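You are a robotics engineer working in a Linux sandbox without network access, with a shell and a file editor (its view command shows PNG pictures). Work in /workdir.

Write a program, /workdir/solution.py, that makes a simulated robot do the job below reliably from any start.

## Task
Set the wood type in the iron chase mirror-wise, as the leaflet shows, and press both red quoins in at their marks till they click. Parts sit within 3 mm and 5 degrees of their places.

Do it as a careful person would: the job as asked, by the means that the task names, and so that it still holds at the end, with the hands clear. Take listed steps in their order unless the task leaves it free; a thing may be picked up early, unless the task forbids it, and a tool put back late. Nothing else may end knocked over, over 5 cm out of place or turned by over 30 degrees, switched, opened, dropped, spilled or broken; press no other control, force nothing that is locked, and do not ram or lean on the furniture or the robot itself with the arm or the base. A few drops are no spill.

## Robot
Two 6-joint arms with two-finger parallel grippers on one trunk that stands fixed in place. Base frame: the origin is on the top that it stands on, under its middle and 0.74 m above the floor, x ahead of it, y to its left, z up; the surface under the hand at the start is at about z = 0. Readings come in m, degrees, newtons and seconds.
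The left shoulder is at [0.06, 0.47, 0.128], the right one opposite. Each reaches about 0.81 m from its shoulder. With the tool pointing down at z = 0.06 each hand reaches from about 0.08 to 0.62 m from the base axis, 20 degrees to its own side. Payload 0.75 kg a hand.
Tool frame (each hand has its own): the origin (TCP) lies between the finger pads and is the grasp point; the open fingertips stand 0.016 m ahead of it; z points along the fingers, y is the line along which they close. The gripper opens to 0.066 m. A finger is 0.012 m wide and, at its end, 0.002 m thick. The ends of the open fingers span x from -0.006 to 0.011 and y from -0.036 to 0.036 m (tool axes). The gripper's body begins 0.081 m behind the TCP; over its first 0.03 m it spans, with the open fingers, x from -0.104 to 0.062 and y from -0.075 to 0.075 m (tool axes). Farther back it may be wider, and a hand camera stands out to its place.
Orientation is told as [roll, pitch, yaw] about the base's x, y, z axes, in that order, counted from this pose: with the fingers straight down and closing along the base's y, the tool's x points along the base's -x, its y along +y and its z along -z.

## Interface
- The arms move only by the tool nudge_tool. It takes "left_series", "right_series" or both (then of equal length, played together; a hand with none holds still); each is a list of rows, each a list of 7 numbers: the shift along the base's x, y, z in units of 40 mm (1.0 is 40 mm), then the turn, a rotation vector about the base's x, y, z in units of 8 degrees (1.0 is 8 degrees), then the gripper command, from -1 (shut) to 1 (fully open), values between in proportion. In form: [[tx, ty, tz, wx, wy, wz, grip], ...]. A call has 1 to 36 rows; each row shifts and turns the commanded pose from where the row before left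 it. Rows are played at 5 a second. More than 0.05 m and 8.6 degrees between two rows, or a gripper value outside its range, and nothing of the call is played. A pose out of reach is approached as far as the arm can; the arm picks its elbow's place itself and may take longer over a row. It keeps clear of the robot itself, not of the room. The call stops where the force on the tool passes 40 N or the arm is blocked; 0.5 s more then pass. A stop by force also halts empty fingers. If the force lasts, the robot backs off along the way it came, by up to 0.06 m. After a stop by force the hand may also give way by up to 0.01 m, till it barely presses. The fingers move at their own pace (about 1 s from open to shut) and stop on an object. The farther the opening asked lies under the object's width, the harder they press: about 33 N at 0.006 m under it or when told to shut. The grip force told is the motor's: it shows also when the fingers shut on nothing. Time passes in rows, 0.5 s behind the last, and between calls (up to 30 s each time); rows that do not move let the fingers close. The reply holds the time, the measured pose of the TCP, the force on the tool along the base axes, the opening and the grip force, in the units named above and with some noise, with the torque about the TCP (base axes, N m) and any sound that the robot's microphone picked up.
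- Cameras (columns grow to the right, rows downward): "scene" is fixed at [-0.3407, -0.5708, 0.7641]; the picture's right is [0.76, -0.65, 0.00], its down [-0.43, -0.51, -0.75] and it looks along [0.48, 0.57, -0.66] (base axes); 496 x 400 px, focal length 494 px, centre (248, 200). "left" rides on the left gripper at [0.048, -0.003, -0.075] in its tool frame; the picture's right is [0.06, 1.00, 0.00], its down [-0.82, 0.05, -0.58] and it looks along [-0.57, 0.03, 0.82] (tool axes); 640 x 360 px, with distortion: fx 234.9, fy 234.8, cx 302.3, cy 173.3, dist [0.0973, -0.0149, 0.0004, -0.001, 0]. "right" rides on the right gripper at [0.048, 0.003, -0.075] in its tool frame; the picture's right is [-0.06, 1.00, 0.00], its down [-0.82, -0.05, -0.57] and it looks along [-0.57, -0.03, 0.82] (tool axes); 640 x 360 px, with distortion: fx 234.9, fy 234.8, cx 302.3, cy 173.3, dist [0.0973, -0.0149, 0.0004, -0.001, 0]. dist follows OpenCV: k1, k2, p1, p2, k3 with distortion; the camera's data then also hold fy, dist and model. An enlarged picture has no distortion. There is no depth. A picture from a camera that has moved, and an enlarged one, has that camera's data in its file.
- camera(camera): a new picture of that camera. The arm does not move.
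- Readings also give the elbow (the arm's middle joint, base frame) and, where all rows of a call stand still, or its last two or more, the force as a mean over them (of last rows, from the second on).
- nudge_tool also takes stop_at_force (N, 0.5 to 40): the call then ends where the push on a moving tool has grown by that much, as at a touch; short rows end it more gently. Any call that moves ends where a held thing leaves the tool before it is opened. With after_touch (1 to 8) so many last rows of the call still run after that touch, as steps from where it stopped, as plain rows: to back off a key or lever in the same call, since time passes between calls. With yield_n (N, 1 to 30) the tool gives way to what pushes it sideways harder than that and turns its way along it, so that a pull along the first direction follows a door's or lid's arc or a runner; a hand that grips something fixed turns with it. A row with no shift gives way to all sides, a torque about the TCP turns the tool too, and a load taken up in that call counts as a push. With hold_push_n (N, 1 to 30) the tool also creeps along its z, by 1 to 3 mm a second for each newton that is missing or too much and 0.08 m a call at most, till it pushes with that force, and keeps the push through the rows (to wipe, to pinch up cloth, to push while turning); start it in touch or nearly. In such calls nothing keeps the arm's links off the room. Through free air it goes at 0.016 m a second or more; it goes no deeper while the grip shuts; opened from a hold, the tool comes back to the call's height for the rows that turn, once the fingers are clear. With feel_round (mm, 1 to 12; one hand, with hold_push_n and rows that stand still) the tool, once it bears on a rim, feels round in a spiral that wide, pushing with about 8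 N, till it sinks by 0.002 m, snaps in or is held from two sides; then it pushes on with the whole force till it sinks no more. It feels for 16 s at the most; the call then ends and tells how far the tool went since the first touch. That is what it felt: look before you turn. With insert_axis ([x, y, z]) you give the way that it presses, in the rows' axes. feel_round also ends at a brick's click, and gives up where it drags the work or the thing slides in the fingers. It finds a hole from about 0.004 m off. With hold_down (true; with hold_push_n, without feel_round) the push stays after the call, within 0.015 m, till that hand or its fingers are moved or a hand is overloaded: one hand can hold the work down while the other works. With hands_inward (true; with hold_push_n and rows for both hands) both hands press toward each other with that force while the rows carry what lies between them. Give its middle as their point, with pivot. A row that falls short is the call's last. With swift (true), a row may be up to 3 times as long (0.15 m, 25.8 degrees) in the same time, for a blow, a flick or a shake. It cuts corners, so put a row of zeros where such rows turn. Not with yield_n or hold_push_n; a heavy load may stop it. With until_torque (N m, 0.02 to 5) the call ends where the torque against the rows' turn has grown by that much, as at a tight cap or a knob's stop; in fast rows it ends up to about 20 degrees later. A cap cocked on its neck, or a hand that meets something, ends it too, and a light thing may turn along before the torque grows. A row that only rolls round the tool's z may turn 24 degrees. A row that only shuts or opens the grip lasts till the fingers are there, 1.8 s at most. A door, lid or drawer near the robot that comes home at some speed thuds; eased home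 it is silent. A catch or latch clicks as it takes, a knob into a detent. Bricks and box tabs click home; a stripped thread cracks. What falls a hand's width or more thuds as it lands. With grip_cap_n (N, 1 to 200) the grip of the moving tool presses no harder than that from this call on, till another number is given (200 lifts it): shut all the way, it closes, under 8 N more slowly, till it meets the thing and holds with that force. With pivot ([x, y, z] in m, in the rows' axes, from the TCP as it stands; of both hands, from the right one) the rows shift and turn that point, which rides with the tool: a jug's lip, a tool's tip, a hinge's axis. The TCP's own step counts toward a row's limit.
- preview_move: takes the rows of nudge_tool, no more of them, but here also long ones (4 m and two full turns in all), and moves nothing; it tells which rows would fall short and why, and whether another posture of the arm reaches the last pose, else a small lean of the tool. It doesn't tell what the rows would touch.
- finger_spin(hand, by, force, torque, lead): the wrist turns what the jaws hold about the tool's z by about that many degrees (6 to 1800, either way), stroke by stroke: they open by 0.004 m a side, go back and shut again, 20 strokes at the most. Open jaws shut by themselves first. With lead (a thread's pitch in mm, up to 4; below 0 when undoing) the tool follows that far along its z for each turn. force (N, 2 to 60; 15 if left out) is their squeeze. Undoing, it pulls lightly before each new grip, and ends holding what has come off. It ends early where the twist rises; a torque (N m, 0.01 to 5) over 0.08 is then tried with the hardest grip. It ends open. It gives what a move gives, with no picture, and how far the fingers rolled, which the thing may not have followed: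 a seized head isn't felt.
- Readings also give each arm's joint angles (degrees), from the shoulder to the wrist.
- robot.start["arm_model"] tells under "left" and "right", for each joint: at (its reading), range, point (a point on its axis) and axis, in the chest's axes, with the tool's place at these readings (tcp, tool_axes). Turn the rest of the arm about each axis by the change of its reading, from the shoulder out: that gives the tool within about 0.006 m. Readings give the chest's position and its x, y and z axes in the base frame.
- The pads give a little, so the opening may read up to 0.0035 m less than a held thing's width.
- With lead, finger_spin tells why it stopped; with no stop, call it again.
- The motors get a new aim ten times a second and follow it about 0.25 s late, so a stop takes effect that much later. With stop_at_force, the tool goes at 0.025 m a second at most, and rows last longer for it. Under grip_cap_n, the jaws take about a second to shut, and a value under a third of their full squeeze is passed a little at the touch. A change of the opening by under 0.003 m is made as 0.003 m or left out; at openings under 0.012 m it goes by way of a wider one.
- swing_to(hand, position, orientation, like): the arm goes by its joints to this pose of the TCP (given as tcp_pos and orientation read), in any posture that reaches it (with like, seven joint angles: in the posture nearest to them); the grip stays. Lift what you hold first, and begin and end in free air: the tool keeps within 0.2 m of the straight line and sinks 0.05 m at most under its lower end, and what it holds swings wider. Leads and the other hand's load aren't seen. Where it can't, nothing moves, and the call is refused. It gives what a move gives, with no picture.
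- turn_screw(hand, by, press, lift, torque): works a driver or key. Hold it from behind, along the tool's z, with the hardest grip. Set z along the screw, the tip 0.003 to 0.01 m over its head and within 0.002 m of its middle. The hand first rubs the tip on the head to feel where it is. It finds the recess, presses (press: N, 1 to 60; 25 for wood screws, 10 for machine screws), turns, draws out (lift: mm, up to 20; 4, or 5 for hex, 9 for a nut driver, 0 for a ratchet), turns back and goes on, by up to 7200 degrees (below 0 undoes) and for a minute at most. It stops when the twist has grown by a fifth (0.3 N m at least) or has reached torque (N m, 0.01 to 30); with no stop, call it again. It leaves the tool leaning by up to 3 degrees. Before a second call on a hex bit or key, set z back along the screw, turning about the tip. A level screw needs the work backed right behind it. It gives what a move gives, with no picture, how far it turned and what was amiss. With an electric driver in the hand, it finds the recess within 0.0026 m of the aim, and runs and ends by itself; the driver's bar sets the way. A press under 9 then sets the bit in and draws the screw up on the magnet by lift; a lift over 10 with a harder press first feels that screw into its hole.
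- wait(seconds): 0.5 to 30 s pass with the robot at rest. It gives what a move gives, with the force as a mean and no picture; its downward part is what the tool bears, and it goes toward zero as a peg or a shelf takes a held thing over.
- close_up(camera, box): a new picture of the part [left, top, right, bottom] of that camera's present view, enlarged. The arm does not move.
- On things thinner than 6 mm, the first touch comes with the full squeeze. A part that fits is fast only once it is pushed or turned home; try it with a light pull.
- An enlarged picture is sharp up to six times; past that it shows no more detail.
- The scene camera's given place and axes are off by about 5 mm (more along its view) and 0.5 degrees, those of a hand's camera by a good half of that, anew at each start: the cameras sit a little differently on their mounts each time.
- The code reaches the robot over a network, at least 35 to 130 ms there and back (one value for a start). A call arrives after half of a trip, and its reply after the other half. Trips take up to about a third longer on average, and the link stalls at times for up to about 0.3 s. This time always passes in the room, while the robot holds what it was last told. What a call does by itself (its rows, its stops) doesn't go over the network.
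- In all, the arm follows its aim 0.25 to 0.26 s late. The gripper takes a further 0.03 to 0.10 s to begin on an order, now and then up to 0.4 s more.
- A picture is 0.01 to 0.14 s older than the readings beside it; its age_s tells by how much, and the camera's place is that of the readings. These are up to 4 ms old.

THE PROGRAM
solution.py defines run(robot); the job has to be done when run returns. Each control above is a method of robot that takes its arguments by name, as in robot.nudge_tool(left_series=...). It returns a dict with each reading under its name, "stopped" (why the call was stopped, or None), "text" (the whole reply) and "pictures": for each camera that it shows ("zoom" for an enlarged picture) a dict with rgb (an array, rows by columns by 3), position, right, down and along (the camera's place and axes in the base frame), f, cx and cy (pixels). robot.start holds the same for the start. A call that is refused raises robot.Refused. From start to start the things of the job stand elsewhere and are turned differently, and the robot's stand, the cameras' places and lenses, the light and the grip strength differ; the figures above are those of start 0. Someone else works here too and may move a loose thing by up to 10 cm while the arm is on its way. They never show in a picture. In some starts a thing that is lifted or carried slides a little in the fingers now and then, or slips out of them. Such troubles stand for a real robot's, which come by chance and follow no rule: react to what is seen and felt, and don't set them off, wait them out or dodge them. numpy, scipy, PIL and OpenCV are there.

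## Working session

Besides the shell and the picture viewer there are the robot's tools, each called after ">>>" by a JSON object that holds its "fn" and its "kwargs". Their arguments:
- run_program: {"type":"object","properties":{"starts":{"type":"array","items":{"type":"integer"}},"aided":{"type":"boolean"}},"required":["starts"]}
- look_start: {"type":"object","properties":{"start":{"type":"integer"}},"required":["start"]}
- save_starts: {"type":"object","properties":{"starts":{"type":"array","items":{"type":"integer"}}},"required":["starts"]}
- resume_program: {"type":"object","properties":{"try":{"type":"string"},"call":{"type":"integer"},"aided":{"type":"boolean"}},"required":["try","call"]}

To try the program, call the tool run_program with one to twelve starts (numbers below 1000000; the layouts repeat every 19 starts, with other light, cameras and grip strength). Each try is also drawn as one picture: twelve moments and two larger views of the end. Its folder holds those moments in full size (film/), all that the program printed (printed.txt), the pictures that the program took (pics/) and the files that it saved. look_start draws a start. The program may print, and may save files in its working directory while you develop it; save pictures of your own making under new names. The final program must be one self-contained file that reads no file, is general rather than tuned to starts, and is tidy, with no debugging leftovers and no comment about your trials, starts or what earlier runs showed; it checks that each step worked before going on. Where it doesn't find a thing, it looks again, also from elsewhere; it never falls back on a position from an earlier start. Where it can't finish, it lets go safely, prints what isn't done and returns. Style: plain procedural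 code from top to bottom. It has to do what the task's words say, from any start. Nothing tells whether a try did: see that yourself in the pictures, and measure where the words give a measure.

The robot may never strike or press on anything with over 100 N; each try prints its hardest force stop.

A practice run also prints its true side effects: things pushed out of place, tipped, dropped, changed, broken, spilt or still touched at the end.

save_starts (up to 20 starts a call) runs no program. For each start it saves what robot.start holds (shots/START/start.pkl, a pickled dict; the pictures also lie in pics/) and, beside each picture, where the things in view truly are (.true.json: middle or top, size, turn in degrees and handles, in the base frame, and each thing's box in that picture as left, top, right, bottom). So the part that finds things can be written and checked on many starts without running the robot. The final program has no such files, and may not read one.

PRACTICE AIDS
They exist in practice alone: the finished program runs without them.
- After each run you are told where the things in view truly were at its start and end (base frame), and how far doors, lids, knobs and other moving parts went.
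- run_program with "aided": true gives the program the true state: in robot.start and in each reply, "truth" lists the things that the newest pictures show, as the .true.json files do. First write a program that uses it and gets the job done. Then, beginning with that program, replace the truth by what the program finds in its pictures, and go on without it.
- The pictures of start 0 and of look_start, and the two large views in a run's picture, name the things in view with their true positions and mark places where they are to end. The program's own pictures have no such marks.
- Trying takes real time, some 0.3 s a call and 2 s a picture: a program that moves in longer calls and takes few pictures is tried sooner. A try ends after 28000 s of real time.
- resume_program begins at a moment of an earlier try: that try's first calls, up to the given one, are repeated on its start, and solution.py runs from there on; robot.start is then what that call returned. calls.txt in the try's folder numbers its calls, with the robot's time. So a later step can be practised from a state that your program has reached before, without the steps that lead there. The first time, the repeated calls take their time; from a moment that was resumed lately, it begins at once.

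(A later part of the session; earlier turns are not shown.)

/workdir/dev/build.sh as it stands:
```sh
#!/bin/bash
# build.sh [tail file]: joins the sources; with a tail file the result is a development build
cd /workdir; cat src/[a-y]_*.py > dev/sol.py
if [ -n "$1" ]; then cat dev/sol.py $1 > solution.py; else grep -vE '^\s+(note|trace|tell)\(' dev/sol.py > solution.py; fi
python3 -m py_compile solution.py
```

```bash
cd /workdir; dev/build.sh; cp solution.py final_v3.py; cp -r src src_v14; wc -l solution.py; grep -nE "note\(|trace\(|tell\(|job_chase|dbg|hooks|open\(|pickle|truth" solution.py; awk 'length>120' solution.py | wc -l; python3 -m pyflakes solution.py 2>&1 | head; grep -n "print(" solution.py; diff final_v2.py solution.py
```

```text
2099 solution.py
0
python3.13: No module named pyflakes
2092:        print('Not done, no part is set: %s.' % job.trouble)
2097:        print('Not done: %s. The last trouble: %s.' % ('; '.join(faults(job)), job.trouble))
2099:        print('The forme is set, and both quoins have clicked home.')
509c509
<     Gives the pose, the share of the visible marks that found an edge, and the number of those.
---
>     Gives the pose, the visible marks, which of them found an edge, and the share and the number of those.
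534c534
<                   count=clear.sum(), strain=z @ z, marks=marks)
---
>                   count=clear.sum(), strain=z @ z, marks=marks, hit=hit, clear=clear)
1005c1005,1017
< def convincing(view, found):
---
> def borrowed(job, view, found):
>     """Whether a fit is of a spacer and rests not on edges of its own but on those of the chase, which is as grey."""
>     if found.kind.colour != 'grey':
>         return False
>     pixels, normals = across(view, found.pose, found.marks)
>     theirs, their_normals = across(view, job.chase, visible_marks(view, CHASE, job.chase))
>     scale = view.focal[0] / np.linalg.norm(found.pose[:3, 3] - view.camera[:3, 3])
>     shared = (np.linalg.norm(pixels[:, None] - theirs, axis=2) < 2.5 * scale) & (abs(normals @ their_normals.T) > 0.985)
>     own = found.clear * ~shared.any(1)
>     return found.hit @ own < 0.5 * own.sum() + 3
> 
> 
> def convincing(job, view, found):
1007c1019
<     if found.share < 0.55 or found.hits < 1.2 * found.kind.size[:2].sum():
---
>     if found.share < 0.55 or found.hits < 1.2 * found.kind.size[:2].sum() or borrowed(job, view, found):
1032c1044
<         good = [found for view, found in zip(views, fits) if convincing(view, found)]
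---
>         good = [found for view, found in zip(views, fits) if convincing(job, view, found)]
1132,1133c1144,1145
<         witnesses = sum(convincing(view, found) and coloured(view, found) for view, found in zip(views, fits))
<         if (part.merit > best.merit and share > 0.55 and witnesses > 1
---
>         witnesses = sum(convincing(job, view, found) and coloured(view, found) for view, found in zip(views, fits))
>         if (part.merit > best.merit and share > 0.55 and witnesses > (0 if share > 0.85 else 1)
1484c1496,1497
<     if found.share < 0.55 or found.hits < min(1.2 * found.kind.size[:2].sum(), 120):
---
>     enough = 45 if found.share > 0.85 else min(1.2 * found.kind.size[:2].sum(), 120)
>     if found.share < 0.55 or found.hits < enough or borrowed(job, view, found):
1902c1915,1918
<     """A loose part that is of the slot's kind, or else the likeliest to be; looks for more where there is none."""
---
>     """A loose part that is of the slot's kind, or else the likeliest to be; looks for more where there is none.
> 
>     Of two like parts it is the nearer; of a spacer there is only one, so it is the one that was seen best.
>     """
1908a1925,1926
>         if fitting and kind.colour == 'grey':
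>             return max(fitting, key=lambda part: (part.sure, part.merit))
```

```bash
cd /workdir; cat src/b_arm.py; sed -n 1,185p src/c_see.py
```

```text
# ---------------------------------------------------------------- the arms

LINKS = ((0, 0, 0), (0, 0, 0), (59.55, 0, 300), (0, 0, 300), (0, 0, 0), (0, 0, 0))
AXES = (Z, Y, Y, Z, Y, Z)
PALM = 199.8                                            # from the wrist to the TCP
TIPS = shift(3.67, 0, 16.35) @ turn(np.pi * X)          # the hand's frame in the tool's
LOWEST = np.array([-172, -100, 28, -172, 8, -172]) * DEG
HIGHEST = np.array([172, 67, 174, 172, 123, 172]) * DEG
STIFFNESS = np.array([150, 265, 227, 78, 140, 10.4]) * 1000       # N mm a radian
OPEN = 66.0

# What keeps a joint off its aim, as first guesses that every move improves: an error in the
# tracked aim (6), friction (6), sag of shoulder and elbow, shoulder friction that grows with load.
LAG = np.r_[np.zeros(6), 0.16, 0.5, 0.38, 0.12, 0.18, 0.17, 0.183, 0.115, 0.088]
LAG_DOUBT = np.r_[8, 8, 8, 1.5, 1.5, 1.5, 0.05, 0.2, 0.1, 0.04, 0.05, 0.05, 0.02, 0.03, 0.02] ** 2
AIM_LOST = np.r_[LAG_DOUBT[:6], np.zeros(9)]
LAG_DRIFT = np.r_[0.15, 0.15, 0.2, 0.02, 0.02, 0.02, np.zeros(9)] ** 2
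AIM_NOISE = np.r_[0.55, 0.55, 0.55, 0.14, 0.14, 0.14] ** 2


def joint_frames(arm, q):
    frames = [shift(*arm.shoulder)]
    for link, axis, angle in zip(LINKS, AXES, q):
        frames.append(frames[-1] @ shift(*link) @ turn(axis * angle))
    return frames[1:]


def tool_at(arm, q):
    return joint_frames(arm, q)[-1] @ shift(z=PALM)


def jacobian(arm, q):
    frames = joint_frames(arm, q)
    axes = np.array([T[:3, :3] @ axis for T, axis in zip(frames, AXES)])
    levers = apply(frames[-1], PALM * Z) - np.array([T[:3, 3] for T in frames])
    return np.r_[np.cross(axes, levers).T, axes.T]


def joints_for(arm, tool):
    """The joint angles that put the tool there, or as near as the arm reaches."""
    wrist = apply(tool, -PALM * Z) - arm.shoulder
    upper, fore = np.linalg.norm(LINKS[2]), np.linalg.norm(LINKS[3])
    kink = np.arctan2(LINKS[2][0], LINKS[2][2])
    bend = np.arccos(np.clip((wrist @ wrist - upper ** 2 - fore ** 2) / (2 * upper * fore), -1, 1))
    waist = np.arctan2(wrist[1], wrist[0])
    lean = (np.arctan2(np.hypot(*wrist[:2]), wrist[2]) - kink
            - np.arctan2(fore * np.sin(bend), upper + fore * np.cos(bend)))
    R = (turn(Z * waist) @ turn(Y * (lean + bend + kink))).T @ tool
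    return np.array([waist, lean, bend + kink, np.arctan2(R[1, 2], R[0, 2]),
                     np.arccos(np.clip(R[2, 2], -1, 1)), np.arctan2(R[2, 1], -R[2, 0])])


def hand_at(arm, q):
    """Where the hand truly is when the joints read q."""
    return tool_at(arm, q + arm.offset) @ TIPS


def joints_to(arm, hand):
    """What the joints read when the hand truly is there."""
    return joints_for(arm, hand @ inv(TIPS)) - arm.offset


def in_range(arm, q, margin=0):
    """Whether the joints keep this far from their ends, and the elbow within the room that it has to its side."""
    waist, lean = (q + arm.offset)[:2]
    elbow = arm.shoulder[1] + np.sin(waist) * (LINKS[2][0] * np.cos(lean) + LINKS[2][2] * np.sin(lean))
    return bool(np.all((q > LOWEST + margin) & (q < HIGHEST - margin)) and arm.side * elbow < arm.elbow_room)


def within_reach(arm, hand):
    return in_range(arm, joints_to(arm, hand))


def read_tool(arm, reply):
    T = shift(*np.array(reply[arm.name + '_tcp_pos']) * 1000)
    T[:3, :3] = Rotation.from_euler('xyz', reply[arm.name + '_orientation'], degrees=True).as_matrix()
    return T @ turn(np.pi * Y)


def take_readings(arm, reply):
    arm.q = joints_for(arm, read_tool(arm, reply))
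    arm.hand = hand_at(arm, arm.q)
    arm.width = reply[arm.name + '_width'] * 1000


def new_arm(robot, name, side, sounds):
    arm = Record(robot=robot, name=name, side=side, shoulder=np.array([60, 470 * side, 128.0]),
                 offset=np.zeros(6), lag=LAG.copy(), doubt=np.diag(LAG_DOUBT),
                 elbow_room=550, opening=OPEN, force=np.zeros(3), sounds=sounds, load=None, setbacks=0)
    take_readings(arm, robot.start)
    arm.aim = read_tool(arm, robot.start)
    arm.told_mount = inv(arm.aim @ TIPS) @ told_camera(robot.start['pictures'][name])
    arm.mount = arm.told_mount
    return arm


def lag_terms(arm, q, way):
    """Degrees by which each joint rests off its aim, for each unit of the entries of LAG."""
    frames = joint_frames(arm, q)
    outward = frames[0][:3, 0]
    elbow, wrist = ((frames[k][:3, 3] - arm.shoulder) @ outward / 1000 for k in (2, 3))
    tilt = 0.67 * frames[5][:3, 2] @ outward
    load = 7.36 * elbow + 11.8 * wrist + tilt
    terms = np.zeros((6, len(LAG)))
    terms[:, :6] = np.linalg.inv(jacobian(arm, q)) @ sigmas(1, 1, 1, 1, 1, 1) / DEG
    terms[:, 6:12] = -np.diag(way)
    terms[1, 12], terms[2, 13], terms[1, 14] = load, 11.8 * (wrist - elbow) + tilt, -way[1] * abs(load)
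    return terms


def learn_lag(arm, way):
    """After a move through free air: a Kalman step on the joints that were sliding."""
    sliding = np.abs(way) > 0.9
    terms = lag_terms(arm, arm.q, way)[sliding]
    miss = (arm.q - joints_for(arm, arm.aim))[sliding] / DEG - terms @ arm.lag
    arm.doubt += np.diag(LAG_DRIFT)
    scatter = (terms @ arm.doubt @ terms.T + terms[:, :6] * AIM_NOISE @ terms[:, :6].T
               + 0.05 ** 2 * np.eye(len(miss)))
    if miss @ np.linalg.solve(scatter, miss) > 45:
        arm.doubt += np.diag(AIM_LOST) / 4
        return
    gain = arm.doubt @ terms.T @ np.linalg.inv(scatter)
    arm.lag += gain @ miss
    arm.doubt -= gain @ terms @ arm.doubt


def rows_for(arm, aims, longest=1):
    rows = []
    for before, aim in zip([arm.aim] + aims, aims):
        step = np.r_[(aim[:3, 3] - before[:3, 3]) / 40, untwist(aim @ inv(before))[3:] / (8 * DEG)]
        count = max(1, int(np.ceil(max(np.linalg.norm(step[:3]), np.linalg.norm(step[3:])) / longest)))
        rows += [[float(v) for v in (*step / count, 2 * arm.opening / OPEN - 1)]] * count
    return rows


def play(arm, aims, retreat=True):
    """Sends the tool's aim through these poses; where the robot can't get on, it goes back the way it came."""
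    rows, origin = rows_for(arm, aims), arm.aim
    for first in range(0, len(rows), 36):
        try:
            reply = arm.robot.nudge_tool(**{arm.name + '_series': rows[first:first + 36]})
        except arm.robot.Refused as refusal:
            raise Trouble('a move of the %s arm was refused: %s' % (arm.name, refusal))
        arm.aim = aims[-1]
        take_readings(arm, reply)
        arm.sounds += re.findall('snap|pop', str(reply.get('heard')))
        if reply['stopped'] or 'out of reach' in reply['text']:
            arm.aim, arm.force = read_tool(arm, reply), np.zeros(3)
            arm.doubt += np.diag(AIM_LOST)
            if retreat and not reply['stopped']:
                reached = np.argmin([apart(aim, arm.aim)[0] for aim in aims])
                play(arm, aims[:max(reached - 1, 0)][::-1] + [origin], False)
            raise Trouble('the %s arm was stopped: %s' % (arm.name, reply['stopped'] or 'out of reach'))


def path(arm, start, goal, speed, effort=0):
    """Joint readings, one a row, on a way that runs evenly in radius, bearing and height."""
    first, last = joints_to(arm, start), joints_to(arm, goal)
    ends = np.array([T[:3, 3] - arm.shoulder for T in (start, goal)])
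    polar = np.c_[np.hypot(ends[:, 0], ends[:, 1]), np.arctan2(ends[:, 1], ends[:, 0]), ends[:, 2]]
    length = max(np.linalg.norm(ends[1] - ends[0]), 220 * apart(start, goal)[1], 220 * abs(last[5] - first[5]))
    steps = []
    for t in np.linspace(0, 1, int(max(length / (0.2 * speed), min(effort, 5))) + 2)[1:]:
        radius, bearing, height = polar[0] + t * (polar[1] - polar[0])
        hand = hand_at(arm, first + t * (last - first))
        hand[:3, 3] = arm.shoulder + (radius * np.cos(bearing), radius * np.sin(bearing), height)
        steps.append(joints_to(arm, hand))
    return steps


def give(arm, q, force):
    """How far the joints' aims must lie beyond q for the fingertips to press with this force."""
    lever = (tool_at(arm, q) @ TIPS - tool_at(arm, q))[:3, 3]
    return jacobian(arm, q).T @ np.r_[force, np.cross(lever, force)] / STIFFNESS


def move(arm, goal, speed=150, force=None):
    """Moves the hand there, leading each joint by its friction and sag.

    With a force (N, base axes), the hand is expected to touch something and presses on it so hard.
    """
    if not within_reach(arm, goal):
        raise Trouble('a place is out of the reach of the %s arm' % arm.name)
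    touching = force is not None
    force = np.array(force if touching else (0, 0, 0), float)
    steps = [arm.q] + path(arm, arm.hand, goal, speed, np.linalg.norm(force - arm.force))
    steps = np.array([q + give(arm, q, f) for q, f in zip(steps, np.linspace(arm.force, force, len(steps)))])
    ways = np.tanh(np.diff(steps, axis=0) * min(len(steps) - 1, 4) / (0.08 * DEG))
    way = ways[-1]
    rows = [(steps[0], ways[0])] + list(zip(steps[1:], ways)) + [(steps[-1], way)] * 2
    aims = [tool_at(arm, q - lag_terms(arm, q, w) @ arm.lag * DEG) for q, w in rows]
    eased = tool_at(arm, steps[-1] - lag_terms(arm, steps[-1], way * (1, 0, 0, 1, 1, 1)) @ arm.lag * DEG)
    arm.force = force
    play(arm, aims + [aims[-1] if touching else eased])
    if not touching:
        arm.aim = aims[-1]
        learn_lag(arm, way)
        arm.aim = shift(*eased[:3, 3] + arm.lag[:3]) @ turn(arm.lag[3:6] * DEG) @ shift(*-eased[:3, 3]) @ eased
        arm.lag[:6] = 0


def settle(arm, goal, within=1.2, speed=60):
    """Moves there through free air, and again while the readings lie too far off."""
    for leeway in within * np.array([1, 1.1, 1.4, 1.7, 2]):
        move(arm, goal, speed)
        distance, angle = apart(arm.hand, goal)
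        if distance < leeway and angle < 0.45 * leeway * DEG:
            return
    if distance > 4:
        raise Trouble('something is in the way of the %s hand' % arm.name)


def rise(arm, height, speed, outward=0):
    """Lifts the hand, and draws it in or out as far as it must to stay within the arm's reach."""
    line = (arm.hand[:3, 3] - arm.shoulder) * (1, 1, 0)
    for inward in (0, 5, 10, 15, 25, 40, -15, -40):
        q = joints_to(arm, shift(*line / np.linalg.norm(line) * (outward - inward) + Z * height) @ arm.hand)
        q[3:] = q[3:].clip(LOWEST[3:] + DEG, HIGHEST[3:] - DEG)
        if in_range(arm, q, DEG / 2):
            break
    move(arm, hand_at(arm, q), speed)


def ease_off(arm, weight):
    """Takes the aim back to the hand, which friction holds where it is, and leaves it this weight (N)."""
    arm.force = -weight * Z
    q = arm.q + give(arm, arm.q, arm.force)
    play(arm, [tool_at(arm, q - lag_terms(arm, q, np.zeros(6)) @ arm.lag * DEG)] * 3)


def set_jaws(arm, opening):
    arm.opening = min(opening, OPEN)
    play(arm, [arm.aim])


# ---------------------------------------------------------------- pictures

# One finger of the shut hand: a pointed prism, and the bow behind it.
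FINGER = ([(4.97, 0, 0), (4.97, 1.94, 0), (-4.97, 0, 0), (-4.97, 1.94, 0),
           (16.8, 6, 60), (16.8, 28.9, 60), (-31.9, 7.6, 75), (-31.9, 35.7, 75)],
          [(16, 5.5, 54), (16, 24, 54), (26, 7, 61), (26, 24, 61), (27, 8, 74), (27, 24, 74),
           (18, 8, 84), (18, 30, 84), (-30, 8, 80), (-30, 30, 80)])
FINGER_EDGES = np.array([[(4.97, 1.84, 0), (13.1, 20.46, 41.35)], [(-4.97, -0.1, 0), (-28.77, 6.6, 66.35)],
                         [(4.97, -0.1, 0), (-4.97, -0.1, 0)]])


def tones(rgb):
    """Lightness, warmth and greenness, on a scale that depends little on the light."""
    return np.log(rgb + np.float32(50)) @ np.float32([(16.7, 35, -17.5), (16.7, 0, 35), (16.7, -35, -17.5)])


def told_camera(picture):
    T = shift(*np.array(picture['position']) * 1000)
    T[:3, :3] = Rotation.from_matrix(np.array([picture[k] for k in ('right', 'down', 'along')]).T).as_matrix()
    return T


def project(view, points):
    """Pixels of points that are given in the camera's frame."""
    depth = np.maximum(points[..., 2], 1.0)
    x, y = points[..., 0] / depth, points[..., 1] / depth
    k1, k2, p1, p2 = view.dist[:4]
    r = np.minimum(x * x + y * y, 4.0)
    swell = 1 + k1 * r + k2 * r * r
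    x, y = x * swell + 2 * p1 * x * y + p2 * (r + 2 * x * x), y * swell + p1 * (r + 2 * y * y) + 2 * p2 * x * y
    return np.stack([x, y], -1) * view.focal + view.centre


def finger_mask(view, arm):
    mask = np.zeros(view.rgb.shape[:2], np.uint8)
    margin = int(1.6 * view.focal[0] / 100) + 1
    for side in (1, -1):
        for hull in FINGER:
            corners = (np.array(hull) + Y * arm.width / 2) * (1, side, 1)
            lines = corners[:, None] + np.linspace(0, 1, 12)[:, None, None, None] * (corners - corners[:, None])
            pixels = project(view, apply(inv(arm.mount), lines.reshape(-1, 3)))
            cv2.fillConvexPoly(mask, cv2.convexHull(pixels.clip(-5000, 5000).astype(np.int32)), 1)
    return cv2.dilate(mask, cv2.getStructuringElement(cv2.MORPH_ELLIPSE, (2 * margin + 1,) * 2)) > 0


def new_view(arm, picture):
    """A picture with its camera; one that is enlarged more than twice is shrunk to that."""
    shrink = min(1.0, 480 / picture['f'])
    rgb = cv2.resize(picture['rgb'], None, fx=shrink, fy=shrink, interpolation=cv2.INTER_AREA)
    view = Record(rgb=rgb, dist=picture.get('dist', (0, 0, 0, 0)), arm=arm,
                  focal=np.array([picture['f'], picture.get('fy', picture['f'])]) * shrink,
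                  centre=np.array([picture['cx'], picture['cy']]) * shrink - 0.5)
    view.q = joints_for(arm, told_camera(picture) @ inv(arm.told_mount) @ inv(TIPS))
    view.hand = hand_at(arm, view.q)
    view.camera = view.hand @ arm.mount
    view.tones = tones(rgb)
    view.covered = finger_mask(view, arm)
    return view


def look(arm, around=None):
    """A picture from the hand's camera, enlarged round these points if any are given."""
    if around is None:
        view = arm.lens = new_view(arm, arm.robot.camera(camera=arm.name)['pictures'][arm.name])
    else:
        pixels = project(arm.lens, apply(inv(arm.hand @ arm.mount), around))
        size = np.array(arm.lens.rgb.shape[1::-1])
        half = size / 2 * np.clip((np.ptp(pixels, axis=0) / size).max(), 1 / 4, 1)
        middle = np.clip((pixels.min(0) + pixels.max(0)) / 2, half, size - half)
        box = [float(v) for v in (*middle - half, *middle + half)]
        view = new_view(arm, arm.robot.close_up(camera=arm.name, box=box)['pictures']['zoom'])
    arm.q, arm.hand = view.q, view.hand
    return view


# ---------------------------------------------------------------- edge models
# A model has a bevel, solids (convex, as planes) that hide things, and marks: points on its edges,
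# each with the edge's direction and the normals of the two faces that meet there.
# Where it gleams, the rim of its upper face shows more clearly than its outline.

TRUENESS = 0.2          # how far a model's edges may be from the true ones
BLEED = 0.032           # how much the light side of a soft edge spreads into the dark one


def rect(x0, x1, y0, y1):
    return [(x0, y0), (x1, y0), (x1, y1), (x0, y1)]


def new_model(solids, marks, bevel=0, gleams=False, **more):
    return Record(solids=solids, marks=marks, bevel=bevel, gleams=gleams, **more)


def moved(T, solid):
    normals = solid[:, :3] @ T[:3, :3].T
    return np.c_[normals, solid[:, 3] + normals @ T[:3, 3]]


def prism(outline, low, high, T=np.eye(4)):
    """A solid from an anticlockwise outline, with its upper, lower and upright edges."""
    outline = np.array(outline, float)
    side = np.roll(outline, -1, 0) - outline
    normals = np.c_[side[:, 1], -side[:, 0], 0 * side[:, 0]] / np.linalg.norm(side, axis=1)[:, None]
    foot, top = (np.c_[outline, np.full(len(outline), z)] for z in (low, high))
    up = np.tile(Z, (len(outline), 1))
    solid = np.r_[np.c_[normals, (normals * foot).sum(1)], [(0, 0, 1, high), (0, 0, -1, -low)]]
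    edges = np.array([np.stack([top, np.roll(top, -1, 0), normals, up], 1),
                      np.stack([foot, np.roll(foot, -1, 0), normals, -up], 1),
                      np.stack([foot, top, normals, np.roll(normals, 1, 0)], 1)]) @ T[:3, :3].T
    edges[:, :, :2] += T[:3, 3]
    return moved(T, solid), edges


def marks_on(edges, step):
    marks = []
    for start, end, one, other in edges:
        length = np.linalg.norm(end - start)
        count = max(1, round(length / step))
        marks += [(start + (k + 0.5) / count * (end - start), (end - start) / length, one, other)
                  for k in range(count)]
    return np.array(marks)


def hidden(points, eye, solids):
    result = np.zeros(len(points), bool)
    for solid in solids:
        here = points @ solid[:, :3].T - solid[:, 3] + 0.1
        there = solid[:, :3] @ eye - solid[:, 3] + 0.1
        crossing = here / np.where(here == there, 1, here - there)
        enters = np.where((here > 0) & (there <= 0), crossing, 0).max(1)
        leaves = np.where((here <= 0) & (there > 0), crossing, 1).min(1)
        result |= (enters < leaves) & ~((here > 0) & (there > 0)).any(1)
    return result


def in_sight(view, points):
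    """Which points (base frame) fall into the picture, clear of the fingers."""
    local = apply(inv(view.camera), points)
    pixels = project(view, local)
    inside = ((local[..., 2] > 20) & (np.hypot(local[..., 0], local[..., 1]) < 1.6 * local[..., 2])
              & (pixels > 3).all(-1) & (pixels < np.array(view.rgb.shape[1::-1]) - 4).all(-1))
    u, v = pixels[inside].astype(int).T
    inside[inside] = ~view.covered[v, u]
    return inside


def visible_marks(view, model, T, others=()):
    """The marks that the view shows, each moved to where the eye sees its bevelled edge."""
    eye = apply(inv(T), view.camera[:3, 3])
    marks = model.marks[in_sight(view, apply(T, model.marks[:, 0]))]
    toward = (eye - marks[:, 0]) / np.linalg.norm(eye - marks[:, 0], axis=1)[:, None]
    facing = (toward[:, None] * marks[:, 2:]).sum(2)
    shown = ((facing.max(1) > 0.05) & ~hidden(marks[:, 0], eye, model.solids)
             & ~hidden(apply(T, marks[:, 0]), view.camera[:3, 3], others))
    share = np.where(facing.min(1) > 0, 0.5, abs(facing[:, 0]) > abs(facing[:, 1]))
    upward = marks[:, 2:] @ T[2, :3] * model.gleams
    share = np.where(upward.max(1) > 0.7, upward.argmax(1), share)[:, None]
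    marks[:, 0] -= model.bevel * (share * marks[:, 2] + (1 - share) * marks[:, 3])
    return marks[shown]


def across(view, T, marks):
    """The marks' pixels and the directions across their edges in the picture."""
    local = inv(view.camera) @ T
    pixels = project(view, apply(local, marks[:, 0]))
    along = project(view, apply(local, marks[:, 0] + 0.1 * marks[:, 1])) - pixels
    return pixels, along[:, ::-1] * (1, -1) / (np.linalg.norm(along, axis=1)[:, None] + 1e-9)


def nearby_edges(view, pixels, normals, reach):
    """The four strongest edges across each pixel: how far off they lie, and how sure they are."""
    steps = np.arange(-reach - 1.5, reach + 1.6, 0.5)
    profile = 0
    for aside in (-2, -1, 0, 1, 2):
        at = ((pixels + aside * normals[:, ::-1] * (-1, 1))[:, None] + steps[:, None] * normals[:, None])
        profile += cv2.remap(view.tones, at.astype(np.float32), None, cv2.INTER_LINEAR,
                             borderMode=cv2.BORDER_REPLICATE) / 5
    rise = profile[:, 2:] - profile[:, :-2]
    slope = np.linalg.norm(rise, axis=2)
    before, here, after = slope[:, :-2], slope[:, 1:-1], slope[:, 2:]
    softness = 0.25 / np.maximum(2 * here - after - before, 1e-6)
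    bleed = BLEED * rise[:, 1:-1, 0] * np.clip(softness * here - 0.3, 0, 1.2)
    place = steps[2:-2] + softness * (after - before) + bleed
    power = np.where((here > before) & (here >= after), here, 0)
    best = np.argsort(-power, 1)[:, :4]
    return np.take_along_axis(place, best, 1), np.clip((np.take_along_axis(power, best, 1) - 0.9) / 2, 0, 1)
```

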